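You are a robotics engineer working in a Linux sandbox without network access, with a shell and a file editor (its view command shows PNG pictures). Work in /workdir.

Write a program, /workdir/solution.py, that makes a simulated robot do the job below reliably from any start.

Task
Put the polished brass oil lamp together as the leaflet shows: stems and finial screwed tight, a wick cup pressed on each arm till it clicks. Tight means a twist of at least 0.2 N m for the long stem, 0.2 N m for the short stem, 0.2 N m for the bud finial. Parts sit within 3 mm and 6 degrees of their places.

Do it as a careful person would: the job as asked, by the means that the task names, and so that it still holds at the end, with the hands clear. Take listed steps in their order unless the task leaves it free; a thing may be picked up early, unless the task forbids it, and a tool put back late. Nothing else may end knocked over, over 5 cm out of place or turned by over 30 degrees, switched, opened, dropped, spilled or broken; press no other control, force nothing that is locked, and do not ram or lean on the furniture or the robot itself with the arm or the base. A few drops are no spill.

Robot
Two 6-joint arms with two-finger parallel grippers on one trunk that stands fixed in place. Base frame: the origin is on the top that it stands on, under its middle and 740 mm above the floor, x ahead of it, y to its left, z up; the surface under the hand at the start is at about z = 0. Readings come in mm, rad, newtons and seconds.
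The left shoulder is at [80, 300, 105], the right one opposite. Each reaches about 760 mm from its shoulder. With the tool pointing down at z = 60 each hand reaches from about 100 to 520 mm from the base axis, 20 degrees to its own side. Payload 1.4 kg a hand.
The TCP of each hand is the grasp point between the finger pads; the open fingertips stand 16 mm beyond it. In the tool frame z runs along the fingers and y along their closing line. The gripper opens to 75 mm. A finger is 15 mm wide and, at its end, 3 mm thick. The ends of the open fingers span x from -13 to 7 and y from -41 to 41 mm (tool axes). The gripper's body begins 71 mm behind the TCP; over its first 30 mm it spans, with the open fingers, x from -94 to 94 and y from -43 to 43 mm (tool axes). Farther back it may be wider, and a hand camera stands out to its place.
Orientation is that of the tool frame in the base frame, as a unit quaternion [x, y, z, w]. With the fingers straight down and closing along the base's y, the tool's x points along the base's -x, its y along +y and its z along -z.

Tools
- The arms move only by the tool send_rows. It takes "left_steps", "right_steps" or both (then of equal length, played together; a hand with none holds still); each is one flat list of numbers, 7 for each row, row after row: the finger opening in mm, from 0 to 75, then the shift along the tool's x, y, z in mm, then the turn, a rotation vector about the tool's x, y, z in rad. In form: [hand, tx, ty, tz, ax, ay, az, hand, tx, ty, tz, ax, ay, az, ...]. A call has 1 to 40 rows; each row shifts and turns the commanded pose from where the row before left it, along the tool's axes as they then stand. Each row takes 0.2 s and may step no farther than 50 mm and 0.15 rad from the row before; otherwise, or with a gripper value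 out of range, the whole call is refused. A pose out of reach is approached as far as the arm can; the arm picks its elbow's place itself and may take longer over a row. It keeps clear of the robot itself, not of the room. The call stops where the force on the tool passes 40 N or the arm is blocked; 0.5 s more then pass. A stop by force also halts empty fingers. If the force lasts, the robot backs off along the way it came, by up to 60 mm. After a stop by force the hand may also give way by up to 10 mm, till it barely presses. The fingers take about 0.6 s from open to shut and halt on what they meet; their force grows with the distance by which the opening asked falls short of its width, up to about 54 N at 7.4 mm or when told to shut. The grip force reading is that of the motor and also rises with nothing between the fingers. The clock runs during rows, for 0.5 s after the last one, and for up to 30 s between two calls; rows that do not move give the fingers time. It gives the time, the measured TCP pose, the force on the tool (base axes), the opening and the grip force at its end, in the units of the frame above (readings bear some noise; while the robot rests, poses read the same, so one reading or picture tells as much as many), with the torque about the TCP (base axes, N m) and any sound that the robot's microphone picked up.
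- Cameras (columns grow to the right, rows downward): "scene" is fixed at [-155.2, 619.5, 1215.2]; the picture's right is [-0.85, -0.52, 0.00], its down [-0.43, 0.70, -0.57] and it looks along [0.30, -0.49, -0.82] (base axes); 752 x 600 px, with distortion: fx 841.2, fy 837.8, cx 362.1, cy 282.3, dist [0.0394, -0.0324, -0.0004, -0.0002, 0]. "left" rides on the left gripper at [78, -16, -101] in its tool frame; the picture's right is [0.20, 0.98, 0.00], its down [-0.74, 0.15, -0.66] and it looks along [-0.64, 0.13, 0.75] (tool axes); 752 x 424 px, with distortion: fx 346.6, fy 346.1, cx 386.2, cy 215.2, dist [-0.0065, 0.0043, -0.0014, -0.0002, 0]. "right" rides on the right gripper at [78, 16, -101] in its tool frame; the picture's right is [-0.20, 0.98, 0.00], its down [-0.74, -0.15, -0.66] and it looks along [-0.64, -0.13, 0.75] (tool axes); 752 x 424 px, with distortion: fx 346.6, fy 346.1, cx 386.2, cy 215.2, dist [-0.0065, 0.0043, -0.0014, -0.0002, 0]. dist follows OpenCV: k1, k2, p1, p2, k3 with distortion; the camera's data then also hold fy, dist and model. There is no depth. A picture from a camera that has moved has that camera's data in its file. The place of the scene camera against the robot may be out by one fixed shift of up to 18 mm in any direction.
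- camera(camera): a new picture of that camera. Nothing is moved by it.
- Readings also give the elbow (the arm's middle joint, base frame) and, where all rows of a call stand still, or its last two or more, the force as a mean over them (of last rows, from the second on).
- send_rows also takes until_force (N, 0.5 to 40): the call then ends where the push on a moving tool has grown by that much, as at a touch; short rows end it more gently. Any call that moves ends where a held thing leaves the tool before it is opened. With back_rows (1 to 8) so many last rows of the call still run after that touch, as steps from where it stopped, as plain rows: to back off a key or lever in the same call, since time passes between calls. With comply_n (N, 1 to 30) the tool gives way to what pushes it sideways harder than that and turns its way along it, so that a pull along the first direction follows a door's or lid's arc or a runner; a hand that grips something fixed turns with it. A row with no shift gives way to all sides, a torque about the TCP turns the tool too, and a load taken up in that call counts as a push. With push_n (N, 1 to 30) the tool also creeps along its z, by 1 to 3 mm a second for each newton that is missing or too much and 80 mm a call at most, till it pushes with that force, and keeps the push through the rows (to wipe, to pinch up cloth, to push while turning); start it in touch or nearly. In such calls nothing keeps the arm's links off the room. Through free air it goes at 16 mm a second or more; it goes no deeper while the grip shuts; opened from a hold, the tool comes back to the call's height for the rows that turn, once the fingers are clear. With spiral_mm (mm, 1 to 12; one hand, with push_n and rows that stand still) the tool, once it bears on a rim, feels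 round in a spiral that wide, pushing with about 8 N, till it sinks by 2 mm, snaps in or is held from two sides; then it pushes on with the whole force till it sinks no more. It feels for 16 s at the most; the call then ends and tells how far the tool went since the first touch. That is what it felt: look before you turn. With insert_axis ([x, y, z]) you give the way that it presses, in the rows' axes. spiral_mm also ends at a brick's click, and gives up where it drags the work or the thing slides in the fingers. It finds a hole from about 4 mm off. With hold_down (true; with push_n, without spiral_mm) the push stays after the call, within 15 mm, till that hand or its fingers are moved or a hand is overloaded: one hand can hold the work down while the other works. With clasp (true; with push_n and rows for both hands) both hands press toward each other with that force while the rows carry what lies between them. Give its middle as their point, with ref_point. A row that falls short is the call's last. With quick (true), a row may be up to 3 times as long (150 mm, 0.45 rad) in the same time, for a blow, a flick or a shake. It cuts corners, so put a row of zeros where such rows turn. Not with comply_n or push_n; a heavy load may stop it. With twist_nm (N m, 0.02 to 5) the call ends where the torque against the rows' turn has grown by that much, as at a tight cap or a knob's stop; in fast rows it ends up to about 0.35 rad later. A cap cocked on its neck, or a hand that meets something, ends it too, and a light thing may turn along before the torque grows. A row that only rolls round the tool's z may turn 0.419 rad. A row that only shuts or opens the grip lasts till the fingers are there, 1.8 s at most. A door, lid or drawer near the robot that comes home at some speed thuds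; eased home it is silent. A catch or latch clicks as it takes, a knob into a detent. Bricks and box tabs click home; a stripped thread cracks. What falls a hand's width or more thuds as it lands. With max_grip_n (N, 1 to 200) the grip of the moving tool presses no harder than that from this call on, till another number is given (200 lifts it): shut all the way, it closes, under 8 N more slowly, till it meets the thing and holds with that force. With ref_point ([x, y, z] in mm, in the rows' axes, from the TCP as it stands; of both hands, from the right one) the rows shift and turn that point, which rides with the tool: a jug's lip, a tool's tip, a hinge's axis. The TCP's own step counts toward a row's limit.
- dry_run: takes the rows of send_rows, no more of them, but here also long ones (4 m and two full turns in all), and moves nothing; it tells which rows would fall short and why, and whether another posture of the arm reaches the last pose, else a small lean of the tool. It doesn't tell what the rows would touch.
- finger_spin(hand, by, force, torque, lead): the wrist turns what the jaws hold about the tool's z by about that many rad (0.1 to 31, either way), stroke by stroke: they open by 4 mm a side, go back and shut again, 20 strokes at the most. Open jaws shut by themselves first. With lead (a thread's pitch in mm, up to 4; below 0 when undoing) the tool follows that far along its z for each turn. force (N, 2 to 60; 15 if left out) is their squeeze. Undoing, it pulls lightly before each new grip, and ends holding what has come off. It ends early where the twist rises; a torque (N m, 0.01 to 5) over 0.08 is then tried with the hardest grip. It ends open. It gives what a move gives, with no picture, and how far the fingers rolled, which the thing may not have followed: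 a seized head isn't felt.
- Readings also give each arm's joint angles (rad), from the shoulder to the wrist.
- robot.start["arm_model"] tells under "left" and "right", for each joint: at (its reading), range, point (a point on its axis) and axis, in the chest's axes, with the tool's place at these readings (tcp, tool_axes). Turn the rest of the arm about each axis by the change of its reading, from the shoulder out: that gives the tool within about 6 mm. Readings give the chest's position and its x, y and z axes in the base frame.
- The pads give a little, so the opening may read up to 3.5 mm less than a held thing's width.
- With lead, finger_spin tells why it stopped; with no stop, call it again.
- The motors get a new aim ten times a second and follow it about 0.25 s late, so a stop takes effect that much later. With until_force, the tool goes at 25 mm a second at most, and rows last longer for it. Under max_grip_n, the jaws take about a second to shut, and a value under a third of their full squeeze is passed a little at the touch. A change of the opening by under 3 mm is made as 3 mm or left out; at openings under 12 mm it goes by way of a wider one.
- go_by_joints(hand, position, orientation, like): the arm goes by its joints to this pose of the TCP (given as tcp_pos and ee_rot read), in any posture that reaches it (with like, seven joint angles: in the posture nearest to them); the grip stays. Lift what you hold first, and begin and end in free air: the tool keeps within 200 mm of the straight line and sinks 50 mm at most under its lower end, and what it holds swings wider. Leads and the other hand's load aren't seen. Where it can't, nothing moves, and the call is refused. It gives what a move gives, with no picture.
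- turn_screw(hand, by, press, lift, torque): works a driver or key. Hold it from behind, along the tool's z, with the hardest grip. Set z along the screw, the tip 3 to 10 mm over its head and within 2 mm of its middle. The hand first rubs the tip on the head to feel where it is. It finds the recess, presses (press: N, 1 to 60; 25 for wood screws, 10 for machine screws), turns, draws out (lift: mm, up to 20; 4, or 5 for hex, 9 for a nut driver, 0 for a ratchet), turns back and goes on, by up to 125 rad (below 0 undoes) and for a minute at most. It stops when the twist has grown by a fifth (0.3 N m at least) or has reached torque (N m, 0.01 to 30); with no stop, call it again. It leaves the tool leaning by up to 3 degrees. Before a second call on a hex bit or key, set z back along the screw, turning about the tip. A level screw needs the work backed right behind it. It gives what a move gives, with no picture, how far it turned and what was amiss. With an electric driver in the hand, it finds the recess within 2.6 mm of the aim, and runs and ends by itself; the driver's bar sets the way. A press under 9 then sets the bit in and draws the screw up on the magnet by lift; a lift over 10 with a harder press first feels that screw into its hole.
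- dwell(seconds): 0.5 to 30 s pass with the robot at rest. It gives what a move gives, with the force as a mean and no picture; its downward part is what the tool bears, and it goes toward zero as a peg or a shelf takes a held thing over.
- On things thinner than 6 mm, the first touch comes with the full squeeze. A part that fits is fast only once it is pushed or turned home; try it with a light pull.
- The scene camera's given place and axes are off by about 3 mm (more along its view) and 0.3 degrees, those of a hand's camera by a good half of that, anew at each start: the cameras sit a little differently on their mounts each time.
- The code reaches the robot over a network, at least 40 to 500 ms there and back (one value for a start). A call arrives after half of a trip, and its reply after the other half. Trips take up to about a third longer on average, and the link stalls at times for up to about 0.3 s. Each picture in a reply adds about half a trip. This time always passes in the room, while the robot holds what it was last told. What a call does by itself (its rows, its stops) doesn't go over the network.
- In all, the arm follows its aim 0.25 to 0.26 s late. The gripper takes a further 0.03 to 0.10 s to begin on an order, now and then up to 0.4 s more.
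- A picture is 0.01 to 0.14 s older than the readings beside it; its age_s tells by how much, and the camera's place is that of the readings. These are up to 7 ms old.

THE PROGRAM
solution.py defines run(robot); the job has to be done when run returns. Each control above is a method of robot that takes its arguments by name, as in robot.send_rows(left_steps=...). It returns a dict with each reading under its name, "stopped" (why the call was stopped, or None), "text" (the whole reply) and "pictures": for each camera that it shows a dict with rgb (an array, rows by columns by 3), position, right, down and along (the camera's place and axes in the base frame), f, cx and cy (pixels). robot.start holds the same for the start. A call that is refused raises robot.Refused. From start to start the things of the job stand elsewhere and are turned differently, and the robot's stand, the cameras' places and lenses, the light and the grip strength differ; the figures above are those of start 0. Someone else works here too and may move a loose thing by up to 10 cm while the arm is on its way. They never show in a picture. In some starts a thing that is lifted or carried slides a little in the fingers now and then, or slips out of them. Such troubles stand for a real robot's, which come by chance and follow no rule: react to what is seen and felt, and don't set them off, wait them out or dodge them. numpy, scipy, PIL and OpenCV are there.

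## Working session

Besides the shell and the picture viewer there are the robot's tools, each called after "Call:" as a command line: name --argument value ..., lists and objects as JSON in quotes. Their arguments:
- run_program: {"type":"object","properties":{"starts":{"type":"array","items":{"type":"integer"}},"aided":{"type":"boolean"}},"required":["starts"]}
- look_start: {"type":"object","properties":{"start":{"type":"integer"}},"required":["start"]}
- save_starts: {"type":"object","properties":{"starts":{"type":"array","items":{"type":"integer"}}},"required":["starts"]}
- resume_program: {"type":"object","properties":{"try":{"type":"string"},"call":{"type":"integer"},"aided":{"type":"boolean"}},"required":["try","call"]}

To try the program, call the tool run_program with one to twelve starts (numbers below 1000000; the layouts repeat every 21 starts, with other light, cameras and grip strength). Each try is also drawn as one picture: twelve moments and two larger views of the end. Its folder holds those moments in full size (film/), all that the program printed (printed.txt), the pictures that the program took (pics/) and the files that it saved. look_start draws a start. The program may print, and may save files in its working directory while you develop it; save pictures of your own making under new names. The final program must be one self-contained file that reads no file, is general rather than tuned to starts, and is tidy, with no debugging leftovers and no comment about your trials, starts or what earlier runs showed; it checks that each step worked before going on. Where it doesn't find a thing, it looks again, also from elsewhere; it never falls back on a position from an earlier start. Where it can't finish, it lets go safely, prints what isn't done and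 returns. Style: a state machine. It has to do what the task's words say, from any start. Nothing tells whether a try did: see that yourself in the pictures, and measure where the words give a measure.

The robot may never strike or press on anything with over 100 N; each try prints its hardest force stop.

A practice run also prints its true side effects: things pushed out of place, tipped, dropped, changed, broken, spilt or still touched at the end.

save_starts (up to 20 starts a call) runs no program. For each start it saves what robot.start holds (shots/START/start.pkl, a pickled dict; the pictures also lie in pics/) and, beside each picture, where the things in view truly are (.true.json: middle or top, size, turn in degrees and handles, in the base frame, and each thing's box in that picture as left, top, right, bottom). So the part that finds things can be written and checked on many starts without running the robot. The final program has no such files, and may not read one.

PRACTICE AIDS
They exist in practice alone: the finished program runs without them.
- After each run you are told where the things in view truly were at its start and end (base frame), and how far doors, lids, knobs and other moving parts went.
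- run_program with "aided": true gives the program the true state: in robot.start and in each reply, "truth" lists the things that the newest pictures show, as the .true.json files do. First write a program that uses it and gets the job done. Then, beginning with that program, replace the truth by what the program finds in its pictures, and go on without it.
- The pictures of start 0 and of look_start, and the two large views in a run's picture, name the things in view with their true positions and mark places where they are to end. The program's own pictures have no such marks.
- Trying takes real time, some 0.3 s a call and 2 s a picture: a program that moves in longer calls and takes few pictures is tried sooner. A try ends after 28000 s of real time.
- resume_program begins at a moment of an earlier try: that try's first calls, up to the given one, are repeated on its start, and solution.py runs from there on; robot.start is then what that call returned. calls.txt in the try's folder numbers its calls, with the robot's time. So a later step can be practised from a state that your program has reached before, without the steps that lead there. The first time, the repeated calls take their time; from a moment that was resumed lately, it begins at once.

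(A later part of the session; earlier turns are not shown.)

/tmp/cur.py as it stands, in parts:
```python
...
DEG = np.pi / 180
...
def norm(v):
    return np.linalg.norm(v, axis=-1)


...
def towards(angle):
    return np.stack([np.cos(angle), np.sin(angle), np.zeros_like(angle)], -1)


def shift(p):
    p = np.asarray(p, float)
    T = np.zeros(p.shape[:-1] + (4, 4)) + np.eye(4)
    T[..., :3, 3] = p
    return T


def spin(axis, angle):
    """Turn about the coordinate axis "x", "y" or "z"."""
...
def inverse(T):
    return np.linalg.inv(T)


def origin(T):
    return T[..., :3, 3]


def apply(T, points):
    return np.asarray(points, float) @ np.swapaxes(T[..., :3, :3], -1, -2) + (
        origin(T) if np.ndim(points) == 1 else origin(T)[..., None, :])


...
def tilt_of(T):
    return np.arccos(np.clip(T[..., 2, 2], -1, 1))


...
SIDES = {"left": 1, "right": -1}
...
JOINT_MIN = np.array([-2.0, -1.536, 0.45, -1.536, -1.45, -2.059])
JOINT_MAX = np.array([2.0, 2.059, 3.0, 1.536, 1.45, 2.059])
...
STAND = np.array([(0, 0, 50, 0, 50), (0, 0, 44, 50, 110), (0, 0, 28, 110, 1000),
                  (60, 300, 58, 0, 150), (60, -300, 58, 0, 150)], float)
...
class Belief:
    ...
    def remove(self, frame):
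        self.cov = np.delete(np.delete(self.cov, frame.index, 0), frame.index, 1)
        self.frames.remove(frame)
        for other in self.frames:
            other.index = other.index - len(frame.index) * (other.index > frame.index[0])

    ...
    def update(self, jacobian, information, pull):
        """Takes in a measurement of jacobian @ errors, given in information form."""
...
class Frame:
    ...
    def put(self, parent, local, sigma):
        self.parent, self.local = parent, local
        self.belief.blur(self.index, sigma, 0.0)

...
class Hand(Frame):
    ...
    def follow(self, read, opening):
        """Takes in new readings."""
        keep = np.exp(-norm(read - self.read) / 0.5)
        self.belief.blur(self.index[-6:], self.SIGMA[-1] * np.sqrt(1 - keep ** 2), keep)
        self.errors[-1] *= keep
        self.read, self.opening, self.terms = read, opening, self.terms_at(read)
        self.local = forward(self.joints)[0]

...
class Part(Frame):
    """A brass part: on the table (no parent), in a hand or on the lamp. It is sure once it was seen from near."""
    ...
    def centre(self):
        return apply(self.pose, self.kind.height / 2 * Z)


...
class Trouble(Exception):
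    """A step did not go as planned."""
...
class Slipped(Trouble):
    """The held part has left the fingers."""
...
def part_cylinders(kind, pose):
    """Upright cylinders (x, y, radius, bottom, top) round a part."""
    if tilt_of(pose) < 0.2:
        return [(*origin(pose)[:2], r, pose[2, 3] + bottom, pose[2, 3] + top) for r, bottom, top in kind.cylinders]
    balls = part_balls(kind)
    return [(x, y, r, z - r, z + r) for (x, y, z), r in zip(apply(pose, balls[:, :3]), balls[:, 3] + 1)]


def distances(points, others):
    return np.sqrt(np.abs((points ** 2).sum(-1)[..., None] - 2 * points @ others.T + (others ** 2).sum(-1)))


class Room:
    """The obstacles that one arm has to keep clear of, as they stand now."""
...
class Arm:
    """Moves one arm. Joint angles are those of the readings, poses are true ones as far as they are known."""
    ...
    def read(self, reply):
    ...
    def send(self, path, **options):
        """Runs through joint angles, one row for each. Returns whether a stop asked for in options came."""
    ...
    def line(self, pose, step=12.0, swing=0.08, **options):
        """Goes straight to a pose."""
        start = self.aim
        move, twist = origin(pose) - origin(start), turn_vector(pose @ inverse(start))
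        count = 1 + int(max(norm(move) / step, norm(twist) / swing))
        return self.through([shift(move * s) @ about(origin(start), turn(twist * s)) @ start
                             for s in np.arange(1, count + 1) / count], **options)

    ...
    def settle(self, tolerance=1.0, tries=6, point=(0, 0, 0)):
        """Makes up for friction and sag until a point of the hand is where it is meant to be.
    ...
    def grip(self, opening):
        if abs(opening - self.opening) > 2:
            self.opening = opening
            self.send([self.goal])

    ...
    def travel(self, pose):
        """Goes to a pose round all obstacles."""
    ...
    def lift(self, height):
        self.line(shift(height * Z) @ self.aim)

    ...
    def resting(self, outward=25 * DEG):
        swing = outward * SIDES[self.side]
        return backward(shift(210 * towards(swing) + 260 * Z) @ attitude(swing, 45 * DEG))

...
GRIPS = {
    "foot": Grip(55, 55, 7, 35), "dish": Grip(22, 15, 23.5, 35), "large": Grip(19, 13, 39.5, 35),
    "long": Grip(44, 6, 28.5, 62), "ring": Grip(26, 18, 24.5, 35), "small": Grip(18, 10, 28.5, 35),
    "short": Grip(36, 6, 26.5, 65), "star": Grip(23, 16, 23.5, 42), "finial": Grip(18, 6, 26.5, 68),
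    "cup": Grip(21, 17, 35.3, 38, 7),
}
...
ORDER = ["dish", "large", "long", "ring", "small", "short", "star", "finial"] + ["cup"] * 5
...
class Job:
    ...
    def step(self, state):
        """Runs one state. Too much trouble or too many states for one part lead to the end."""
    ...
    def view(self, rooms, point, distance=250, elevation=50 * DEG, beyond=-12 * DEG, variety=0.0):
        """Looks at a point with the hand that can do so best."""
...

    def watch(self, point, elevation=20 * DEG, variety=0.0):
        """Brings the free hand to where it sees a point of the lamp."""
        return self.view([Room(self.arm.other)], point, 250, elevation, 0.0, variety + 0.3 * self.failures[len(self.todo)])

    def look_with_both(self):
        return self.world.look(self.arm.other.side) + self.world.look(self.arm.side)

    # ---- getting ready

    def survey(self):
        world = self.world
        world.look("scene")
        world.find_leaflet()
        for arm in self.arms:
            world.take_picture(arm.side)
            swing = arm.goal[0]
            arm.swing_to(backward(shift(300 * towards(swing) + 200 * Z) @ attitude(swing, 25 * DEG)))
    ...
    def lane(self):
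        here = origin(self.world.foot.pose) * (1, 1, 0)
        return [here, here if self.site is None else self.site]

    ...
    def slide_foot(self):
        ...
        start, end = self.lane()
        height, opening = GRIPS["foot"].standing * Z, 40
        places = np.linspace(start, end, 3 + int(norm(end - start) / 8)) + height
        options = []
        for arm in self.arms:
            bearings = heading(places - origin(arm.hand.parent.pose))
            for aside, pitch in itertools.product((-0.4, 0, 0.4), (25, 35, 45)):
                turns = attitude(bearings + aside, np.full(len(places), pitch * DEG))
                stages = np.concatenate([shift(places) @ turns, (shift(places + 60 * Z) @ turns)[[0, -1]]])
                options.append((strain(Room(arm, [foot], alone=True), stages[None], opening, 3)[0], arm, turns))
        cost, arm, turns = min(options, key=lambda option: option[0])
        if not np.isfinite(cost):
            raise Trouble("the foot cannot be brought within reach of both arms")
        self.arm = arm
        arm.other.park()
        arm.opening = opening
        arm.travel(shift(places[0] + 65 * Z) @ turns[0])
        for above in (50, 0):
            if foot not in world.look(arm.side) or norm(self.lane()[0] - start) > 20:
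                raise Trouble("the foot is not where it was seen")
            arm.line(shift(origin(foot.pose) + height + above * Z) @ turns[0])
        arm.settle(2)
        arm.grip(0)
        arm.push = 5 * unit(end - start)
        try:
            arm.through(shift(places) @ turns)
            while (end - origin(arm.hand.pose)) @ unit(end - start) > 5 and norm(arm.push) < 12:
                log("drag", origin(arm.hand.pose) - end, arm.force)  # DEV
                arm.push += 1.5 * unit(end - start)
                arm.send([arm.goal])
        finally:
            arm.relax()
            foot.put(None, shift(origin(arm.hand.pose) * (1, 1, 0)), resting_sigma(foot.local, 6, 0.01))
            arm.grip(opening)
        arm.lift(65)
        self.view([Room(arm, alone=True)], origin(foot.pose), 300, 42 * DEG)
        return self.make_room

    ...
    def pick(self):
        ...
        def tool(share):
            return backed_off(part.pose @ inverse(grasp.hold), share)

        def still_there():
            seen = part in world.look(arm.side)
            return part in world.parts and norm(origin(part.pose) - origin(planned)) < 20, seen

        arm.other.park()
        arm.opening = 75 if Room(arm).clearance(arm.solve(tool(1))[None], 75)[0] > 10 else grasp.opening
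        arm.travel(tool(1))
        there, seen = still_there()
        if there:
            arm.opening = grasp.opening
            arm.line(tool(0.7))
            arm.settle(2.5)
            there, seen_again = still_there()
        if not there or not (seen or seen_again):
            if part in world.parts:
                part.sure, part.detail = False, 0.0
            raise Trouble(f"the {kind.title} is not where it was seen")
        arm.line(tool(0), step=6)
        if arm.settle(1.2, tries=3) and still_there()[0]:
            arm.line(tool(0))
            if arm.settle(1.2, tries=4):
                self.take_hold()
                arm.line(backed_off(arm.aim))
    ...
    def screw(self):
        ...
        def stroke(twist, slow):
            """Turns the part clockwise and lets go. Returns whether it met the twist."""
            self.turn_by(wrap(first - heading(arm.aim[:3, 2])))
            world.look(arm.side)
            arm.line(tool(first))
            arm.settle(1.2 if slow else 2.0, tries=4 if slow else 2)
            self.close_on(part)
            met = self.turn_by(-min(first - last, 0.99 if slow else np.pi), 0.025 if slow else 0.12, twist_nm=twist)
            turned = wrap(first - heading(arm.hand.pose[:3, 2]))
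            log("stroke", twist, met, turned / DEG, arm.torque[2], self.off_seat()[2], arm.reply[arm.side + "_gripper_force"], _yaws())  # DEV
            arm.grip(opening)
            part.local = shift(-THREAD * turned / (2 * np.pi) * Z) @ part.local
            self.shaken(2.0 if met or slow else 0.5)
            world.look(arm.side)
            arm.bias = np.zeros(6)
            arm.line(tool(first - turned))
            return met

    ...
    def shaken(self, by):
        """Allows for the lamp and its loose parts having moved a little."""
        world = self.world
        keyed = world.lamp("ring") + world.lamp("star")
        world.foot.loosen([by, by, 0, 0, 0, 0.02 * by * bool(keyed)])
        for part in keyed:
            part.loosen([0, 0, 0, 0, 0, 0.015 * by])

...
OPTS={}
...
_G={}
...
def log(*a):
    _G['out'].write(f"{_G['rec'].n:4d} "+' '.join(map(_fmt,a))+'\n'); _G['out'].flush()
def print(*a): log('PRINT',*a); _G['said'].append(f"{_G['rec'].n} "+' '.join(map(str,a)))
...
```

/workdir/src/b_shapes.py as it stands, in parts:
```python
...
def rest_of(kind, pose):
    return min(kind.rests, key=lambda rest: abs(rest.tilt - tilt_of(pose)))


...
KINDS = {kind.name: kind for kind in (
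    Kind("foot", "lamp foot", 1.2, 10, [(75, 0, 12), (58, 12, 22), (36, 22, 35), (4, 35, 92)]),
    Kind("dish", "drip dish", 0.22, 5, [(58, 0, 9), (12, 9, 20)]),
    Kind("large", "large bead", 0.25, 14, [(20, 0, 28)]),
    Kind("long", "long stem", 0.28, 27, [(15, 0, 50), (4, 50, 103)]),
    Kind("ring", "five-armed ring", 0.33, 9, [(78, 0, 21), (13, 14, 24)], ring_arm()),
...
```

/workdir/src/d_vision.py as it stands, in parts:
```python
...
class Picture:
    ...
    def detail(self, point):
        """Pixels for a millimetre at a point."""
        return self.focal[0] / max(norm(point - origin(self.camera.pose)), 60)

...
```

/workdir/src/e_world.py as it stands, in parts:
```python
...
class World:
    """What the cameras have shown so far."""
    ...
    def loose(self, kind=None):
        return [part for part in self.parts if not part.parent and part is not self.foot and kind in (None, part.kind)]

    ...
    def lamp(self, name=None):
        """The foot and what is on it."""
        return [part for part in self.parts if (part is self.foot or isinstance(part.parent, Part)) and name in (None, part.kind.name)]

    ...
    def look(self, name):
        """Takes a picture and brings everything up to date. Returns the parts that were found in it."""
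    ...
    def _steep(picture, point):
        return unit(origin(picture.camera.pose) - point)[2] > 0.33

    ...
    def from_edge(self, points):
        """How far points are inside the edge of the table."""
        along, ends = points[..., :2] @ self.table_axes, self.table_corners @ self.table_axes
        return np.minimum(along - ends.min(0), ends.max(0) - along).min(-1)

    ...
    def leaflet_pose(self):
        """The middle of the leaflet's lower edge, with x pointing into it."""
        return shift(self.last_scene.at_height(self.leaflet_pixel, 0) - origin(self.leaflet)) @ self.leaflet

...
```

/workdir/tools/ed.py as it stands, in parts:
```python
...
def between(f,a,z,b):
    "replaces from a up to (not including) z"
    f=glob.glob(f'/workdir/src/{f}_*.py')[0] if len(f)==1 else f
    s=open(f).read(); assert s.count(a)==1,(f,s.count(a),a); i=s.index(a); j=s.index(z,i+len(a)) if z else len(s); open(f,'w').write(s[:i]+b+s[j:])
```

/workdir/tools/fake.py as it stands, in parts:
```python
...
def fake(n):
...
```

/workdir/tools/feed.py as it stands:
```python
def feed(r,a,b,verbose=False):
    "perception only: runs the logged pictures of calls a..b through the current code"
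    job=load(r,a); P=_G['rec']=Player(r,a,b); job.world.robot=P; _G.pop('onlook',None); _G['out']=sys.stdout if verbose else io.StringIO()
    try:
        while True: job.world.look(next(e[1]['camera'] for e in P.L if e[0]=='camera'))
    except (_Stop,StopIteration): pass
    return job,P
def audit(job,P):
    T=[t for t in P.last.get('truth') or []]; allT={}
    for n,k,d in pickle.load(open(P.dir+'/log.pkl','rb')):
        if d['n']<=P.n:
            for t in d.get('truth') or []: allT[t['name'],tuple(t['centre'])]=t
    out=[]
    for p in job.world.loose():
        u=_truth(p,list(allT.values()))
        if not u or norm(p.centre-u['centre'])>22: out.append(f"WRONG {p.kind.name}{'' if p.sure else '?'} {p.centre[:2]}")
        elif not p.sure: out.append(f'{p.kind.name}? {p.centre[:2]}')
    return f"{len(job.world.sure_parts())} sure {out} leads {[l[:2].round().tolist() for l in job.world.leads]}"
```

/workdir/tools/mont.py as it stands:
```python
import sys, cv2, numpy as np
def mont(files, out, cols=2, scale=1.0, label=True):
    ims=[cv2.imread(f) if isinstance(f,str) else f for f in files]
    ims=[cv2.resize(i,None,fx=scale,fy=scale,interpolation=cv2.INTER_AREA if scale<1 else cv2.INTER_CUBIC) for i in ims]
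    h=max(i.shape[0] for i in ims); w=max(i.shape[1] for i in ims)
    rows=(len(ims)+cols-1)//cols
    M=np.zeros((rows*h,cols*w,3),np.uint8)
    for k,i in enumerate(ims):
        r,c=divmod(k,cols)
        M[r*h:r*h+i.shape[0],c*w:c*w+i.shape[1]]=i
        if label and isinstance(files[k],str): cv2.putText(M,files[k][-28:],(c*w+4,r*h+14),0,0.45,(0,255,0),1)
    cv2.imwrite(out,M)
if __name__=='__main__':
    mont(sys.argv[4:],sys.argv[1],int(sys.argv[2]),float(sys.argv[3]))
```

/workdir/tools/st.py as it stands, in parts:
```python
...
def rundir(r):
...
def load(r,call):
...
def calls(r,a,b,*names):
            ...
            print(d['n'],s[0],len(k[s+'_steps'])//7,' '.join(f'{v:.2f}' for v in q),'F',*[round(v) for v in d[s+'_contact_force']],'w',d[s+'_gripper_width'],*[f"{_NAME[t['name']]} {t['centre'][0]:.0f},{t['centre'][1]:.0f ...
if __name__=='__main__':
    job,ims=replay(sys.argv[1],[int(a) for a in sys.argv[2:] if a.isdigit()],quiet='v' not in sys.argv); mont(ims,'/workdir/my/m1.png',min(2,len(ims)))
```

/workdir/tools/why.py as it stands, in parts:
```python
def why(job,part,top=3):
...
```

```bash
cd /workdir && tools/e <<'E'
sub('e','''            if stats[label, cv2.CC_STAT_AREA] > 170 * picture.detail(place) ** 2 and reach < 770 and self._steep(picture, place):''','''            if (stats[label, cv2.CC_STAT_AREA] > 170 * picture.detail(place) ** 2 and reach < 770
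                    and self.from_edge(place) > -150 and self._steep(picture, place)):''')
E
cat > tools/moves.py <<'E'
def moves(r):
    last={}
    for n,k,d in pickle.load(open(rundir(r)+'/log.pkl','rb')):
        if 'left_tcp_pos' in d: m=d
        T=d.get('truth') or []
        for t in T:
            if t['name']=='wick cup' or t['name']=='leaflet': continue
            c=np.array(t['centre']); o=last.get(t['name']); last[t['name']]=(c,t['yaw'],d['n'])
            dist=min(norm(c-m[s+'_tcp_pos']) for s in SIDES)
            if o and norm(c-o[0])>15 and abs(c[2]-o[0][2])<1 and c[2]<50 and dist>45: print(r,o[2],d['n'],t['name'],o[0],c,round(norm(c-o[0])),'yaw',o[1],t['yaw'],'tcp dist',round(dist))
E
tools/py <<'E'
exec(open('/workdir/tools/moves.py').read())
for f in sorted(glob.glob('/workdir/runs/0[23][0-9]_*/log.pkl')):
    try: moves(f.split('/')[-2])
    except Exception as e: pass
E
for s in 9 10; do grep -B3 -A8 "not where" runs/030_start$s/trace.txt | grep -E "grasp|look" | cut -c1-120; done
```

```text
030_start1 363 364 small bead [591. 453.  10.] [578. 509.  10.] 57 yaw 58.0 67.0 tcp dist 67
030_start1 364 365 small bead [578. 509.  10.] [572. 537.  10.] 29 yaw 67.0 67.0 tcp dist 86
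030_start10 32 33 lamp foot [436.  39.  46.] [501.  19.  46.] 68 yaw 96.0 94.0 tcp dist 198
030_start10 1389 1390 lamp foot [304.  -1.  46.] [288.   1.  46.] 16 yaw 172.0 158.0 tcp dist 263
030_start10 1389 1390 wide drip dish [304.  -1.  44.] [288.   0.  44.] 16 yaw -47.0 -61.0 tcp dist 262
030_start10 1390 1391 lamp foot [288.   1.  46.] [261.   5.  46.] 27 yaw 158.0 131.0 tcp dist 224
030_start10 1390 1391 wide drip dish [288.   0.  44.] [260.   5.  44.] 28 yaw -61.0 -88.0 tcp dist 224
030_start3 586 587 short stem [529. 519.  13.] [619. 487.  13.] 96 yaw 161.0 82.0 tcp dist 95
  54 grasp cup [213.  -55.7  10.6] left 35 0.23 False lean -0.00
  57    look l n=4 +cup -cup? | foot 0.55/0.0 err [ 4.1  5.9 -0.7] tilt 0/0
  58 grasp cup [211.5 -53.8  10.7] left 35 0.18 False lean -0.00
  60    look l n=4 | cup 0.97/1.0 err [ 4.5  3.4 -0.3] tilt 0/0 | foot 0.61/0.0 err [ 4.   5.9 -0.7] tilt 0/0
  62    look l n=5 | cup 0.87/1.0 err [ 4.5  3.7 -0.3] tilt 0/0 | foot 0.61/0.0 err [ 4.1  5.9 -0.7] tilt 0/0
  62 grasp cup [427.  -71.5  10.6] right 15 0.56 False lean 0.00
  64    look r n=3 +cup -cup? | foot 0.78/0.8 err [-5.3  8.1 -0.6] tilt 0/0
  65 grasp cup [223.3 -36.1  10.5] right 25 0.14 False lean 0.00
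  67    look r n=6 | cup 0.95/1.0 err [-6.1  5.9 -0.3] tilt 0/0 | foot 0.44/0.5 err [-5.6  8.3 -0.6] tilt 0/0
  69    look r n=6 | cup 0.90/1.0 err [-6.1  6.2 -0.2] tilt 0/0 | foot 0.50/0.8 err [-5.6  8.5 -0.6] tilt 0/0
```

```bash
cd /workdir && tools/py <<'E'
exec(open('/workdir/tools/why.py').read())
calls('30.10',29,35,'foot'); calls('30.1',361,366,'small'); calls('30.3',584,588,'short')
for r,a,b in (('30.10',29,35),('30.1',361,366),('30.3',584,588)):
    print([(d['n'],d['t'],np.round(d['left_tcp_pos']).tolist(),np.round(d['right_tcp_pos']).tolist()) for n,k,d in pickle.load(open(rundir(r)+'/log.pkl','rb')) if a<=d['n']<=b and 't' in d])
E
```

```text
29 r 15 0.58 0.15 1.98 0.76 0.01 0.04 F -2 -3 -1 w 74.9 foot 436,39,0 y96 t0
31 r 4 0.51 -0.04 1.88 0.97 0.03 0.10 F 1 1 -1 w 74.9 foot 436,39,0 y96 t0
32 r 13 -0.44 -0.64 1.84 1.15 -0.00 -0.00 F 1 1 1 w 74.9 foot 436,39,0 y96 t0
33 l 22 -0.90 0.74 1.12 1.12 0.00 -0.51 F -3 4 -1 w 74.9 foot 501,19,0 y94 t0
35 l 7 -0.94 0.89 0.85 1.27 -0.02 -0.98 F 5 -6 1 w 74.9 foot 501,19,0 y94 t0
362 r 22 -0.44 -0.63 1.83 1.15 -0.00 -0.01 F 2 2 1 w 37.3 small 591,453,0 y58 t0
363 l 14 -0.10 -0.03 1.22 1.04 0.05 0.02 F 0 0 -1 w 75.0 small 591,453,0 y58 t0
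364 l 15 0.49 0.89 0.89 1.02 0.77 1.12 F 5 3 1 w 75.0 small 578,509,0 y67 t0
366 l 1 0.49 0.89 0.89 1.02 0.77 1.12 F -1 0 -1 w 75.0 small 572,537,0 y67 t0
585 r 19 -0.41 -0.63 1.84 1.16 0.02 0.01 F 0 1 0 w 37.0 short 529,519,-2 y161 t92
586 l 13 -0.28 0.34 1.11 0.77 0.29 0.48 F -4 1 -4 w 75.0 short 529,519,-2 y161 t92
587 l 18 0.52 0.75 1.10 0.83 0.48 0.78 F -3 -2 -1 w 75.0 short 619,487,-8 y82 t92
[(29, 76.9, [251.0, 388.0, 260.0], [325.0, -127.0, 44.0]), (31, 80.2, [251.0, 388.0, 260.0], [319.0, -155.0, 118.0]), (32, 83.4, [251.0, 388.0, 260.0], [249.0, -389.0, 261.0]), (33, 88.4, [322.0, -65.0, 45.0], [249.0, -389.0, 261.0]), (35, 92.4, [318.0, -109.0, 47.0], [249.0, -389.0, 261.0])]
[(362, 621.0, [155.0, 124.0, 229.0], [252.0, -390.0, 262.0]), (363, 624.9, [437.0, 254.0, 334.0], [251.0, -390.0, 262.0]), (364, 628.7, [573.0, 473.0, 66.0], [251.0, -390.0, 262.0]), (366, 630.7, [572.0, 473.0, 66.0], [251.0, -390.0, 262.0])]
[(585, 1019.2, [263.0, 7.0, 220.0], [250.0, -386.0, 260.0]), (586, 1022.5, [542.0, 131.0, 268.0], [250.0, -386.0, 260.0]), (587, 1026.7, [544.0, 517.0, 62.0], [250.0, -386.0, 260.0])]
```

```bash
cd /workdir && tools/e <<'E'
between('h','''        arm.opening = opening
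        arm.travel(shift(places[0] + 65 * Z) @ turns[0])''','''        arm.settle(2)
        arm.grip(0)''','''        arm.opening = 75
        arm.travel(shift(places[0] + 75 * Z) @ turns[0])
        for above in (50, 0):
            seen = foot in world.look(arm.side)
            if above and not seen or norm(self.lane()[0] - start) > 20:
                self.find_lamp(30)
                raise Trouble("the foot is not where it was seen")
            arm.opening = opening
            arm.line(shift(origin(foot.pose) + height + above * Z) @ turns[0])
''')
sub('h','''(shift(places + 60 * Z) @ turns)[[0, -1]]''','''(shift(places + 75 * Z) @ turns)[[0, -1]]''')
sub('h','''    # ---- getting ready
''','''    def find_lamp(self, doubt):
        """Looks where the lamp stands after it may have been shifted by about that much."""
        world = self.world
        for attempt in range(4):
            self.shaken(doubt)
            world.look("scene")
            rooms = [Room(arm, alone=True) for arm in self.arms if not arm.load]
            if world.foot in self.view(rooms, world.lamp()[-1].centre * (0, 0, 0.4) + origin(world.foot.pose), 330, 42 * DEG, variety=attempt):
                return
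        raise Trouble("the lamp is not to be seen")

    # ---- getting ready
''')
sub('h','''        arm.lift(65)
        self.view([Room(arm, alone=True)], origin(foot.pose), 300, 42 * DEG)
''','''        arm.lift(65)
        self.find_lamp(0)
''')
E
cat > tools/kmock.py <<'E'
"kinematic mock of the whole job with perfect sight: python tools/kmock.py FROM TO [moves] [drops] [v]"
exec(open('/workdir/tools/st.py').read().split('if __name__')[0])
exec(open('/workdir/tools/fake.py').read()); exec(open('/workdir/tools/why.py').read())
_real=World.look
def msend(self,path,**o):
    job=_G['job']; _G['rec'].n+=1; _G['rows']+=len(path); q=np.clip(path[-1],JOINT_MIN+.01,JOINT_MAX-.01)
    self.goal=self.sent=path[-1]; self.width=self.opening if self.opening>5 else GRIPS[(job.part or job.world.foot).kind.name].width
    self.hand.follow(q,round(self.width))
    if norm(self.push)>15: self.heard+='snap'
    if self.load and self.load in _G['drop'] and self.load.centre[2]>_G['drop'][self.load]:
        p=self.load; del _G['drop'][p]; self.width=0; _G['fallen'].append((p.kind,p.centre)); raise Slipped('mock slip '+p.kind.name)
    return 'twist_nm' in o
def place(W,p,c,lo,hi,rest,rng,margin):
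    for k in range(300):
        P=spin('z',rng.uniform(0,7))@spin('y',rest.tilt); P=shift((c+towards(rng.uniform(0,7))*rng.uniform(lo,hi+k/3)-P[:3,2]*p.kind.height/2)*(1,1,0)+rest.height*Z)@P
        cy=np.array(part_cylinders(p.kind,P)); ob=np.vstack([STAND]+[x for o in W.parts if o is not p and not o.parent for x in part_cylinders(o.kind,o.pose)])
        L=apply(inverse(W.leaflet_pose()),np.c_[cy[:,:2],0*cy[:,0]]); m=apply(P,p.kind.height/2*Z)
        reach=distances(m[None,:2],STAND[3:,:2]).min()
        if (distances(cy[:,:2],ob[:,:2])-cy[:,2:3]-ob[:,2]).min()>margin and (np.maximum(-L[:,0],np.abs(L[:,1])-210)-cy[:,2]).min()>margin and (W.from_edge(cy)-cy[:,2]).min()>20 and 130<reach<max(620,distances(c[None,:2],STAND[3:,:2]).min()):
            p.put(None,P,[1]*6); log('MOCK',p.kind.name,c,'->',p.centre,round(rest.tilt/DEG)); return
def mlook(W,name):
    job=_G['job']; _G['rec'].n+=1; rng=_G['rng']
    if job.part in _G['move'] and not job.part.parent and norm(origin(job.arm.hand.pose)-job.part.centre)<120:
        _G['move'].remove(job.part); place(W,job.part,job.part.centre,50,100,rest_of(job.part.kind,job.part.pose),rng,10)
    while _G['fallen']:
        k,c=_G['fallen'].pop(); p=Part(W.belief,k,np.eye(4),[1]*6); p.sure=True; W.parts.append(p)
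        place(W,p,c,0,45,k.rests[rng.integers(len(k.rests))] if k.name in('cup','large','small') else k.usual_rest,rng,1)
    for p in W.parts: p.sure=True
    W.unseen=W.unseen[:0]
    return list(W.parts)
def trial(n,moves,drops,verbose=False):
    World.look=_real; job=fake(n%21); W=job.world; rng=np.random.default_rng(n); World.look=mlook; Arm.send=msend
    for k in set(ORDER):
        while len(W.loose(KINDS[k]))<ORDER.count(k):
            p=Part(W.belief,KINDS[k],np.eye(4),[1]*6); p.sure=True; W.parts.append(p); place(W,p,np.array([170,150.,0]),0,60,p.kind.usual_rest,rng,25)
    L=W.loose(); _G.update(rng=rng,rows=0,fallen=[],move=[L[i] for i in rng.permutation(13)[:moves]],drop={L[i]:rng.uniform(35,80) for i in rng.permutation(13)[:drops]},replay=1,cpu=time.process_time(),f0=0)
    if verbose: _G['out']=sys.stdout
    for a in job.arms: a.send([a.resting()])
    state=job.take_stock; OPTS.update(fails=moves+drops+4)
    try:
        while state: state=job.step(state)
    except _Stop: pass
    return job
if __name__=='__main__':
    _print=print
    def print(*a): log('PRINT',*a); _G['said'].append(' '.join(map(str,a)))
    A=[int(a) for a in sys.argv[1:] if a.isdigit()]+[0,0]
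    for n in range(A[0],A[1]):
        job=trial(n,A[2],A[3],'v' in sys.argv); said=Counter(s for s in _G['said'] if 'not where' not in s and 'mock' not in s)
        txt='' if 'v' in sys.argv else _G['out'].getvalue()
        _print(n,'OK' if not job.todo else f'FAIL {len(job.todo)} {job.part and (job.part.kind.name,job.part.centre.round(),round(tilt_of(job.part.pose)/DEG))}','puts',txt.count('STATE put_down'),'cpu',round(time.process_time()-_G['cpu']),dict(said) or '',flush=True)
E
(python tools/kmock.py 0 11 > /tmp/k1.txt 2>&1 &  python tools/kmock.py 11 21 > /tmp/k2.txt 2>&1; wait); cat /tmp/k1.txt /tmp/k2.txt
```

```text
0 OK puts 1 cpu 15 
1 OK puts 2 cpu 16 
2 OK puts 7 cpu 25 
3 FAIL 1 ('cup', array([ 390., -225.,   11.]), 0) puts 19 cpu 74 
4 OK puts 5 cpu 17 
5 OK puts 3 cpu 16 
6 OK puts 3 cpu 10 
7 OK puts 3 cpu 19 
8 OK puts 1 cpu 14 
9 OK puts 3 cpu 27 
10 OK puts 3 cpu 18 
11 OK puts 2 cpu 17 
12 OK puts 6 cpu 23 
13 OK puts 3 cpu 18 
14 OK puts 1 cpu 10 
15 OK puts 1 cpu 11 
16 OK puts 3 cpu 14 
17 OK puts 3 cpu 16 
18 OK puts 3 cpu 16 
19 OK puts 3 cpu 21 
20 OK puts 3 cpu 15 
```

```bash
cd /workdir && ls && wc -l src/*.py
```

```text
__pycache__
arm.py
dev.py
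exp
exp.py
kin.py
lamp.py
my
pics
runs
shots
solution.py
src
start0
tools
vis.py
   104 src/a_base.py
   115 src/b_shapes.py
   231 src/c_robot.py
   281 src/d_vision.py
   234 src/e_world.py
   338 src/f_arm.py
   221 src/g_plan.py
   666 src/h_job.py
  2190 total
```

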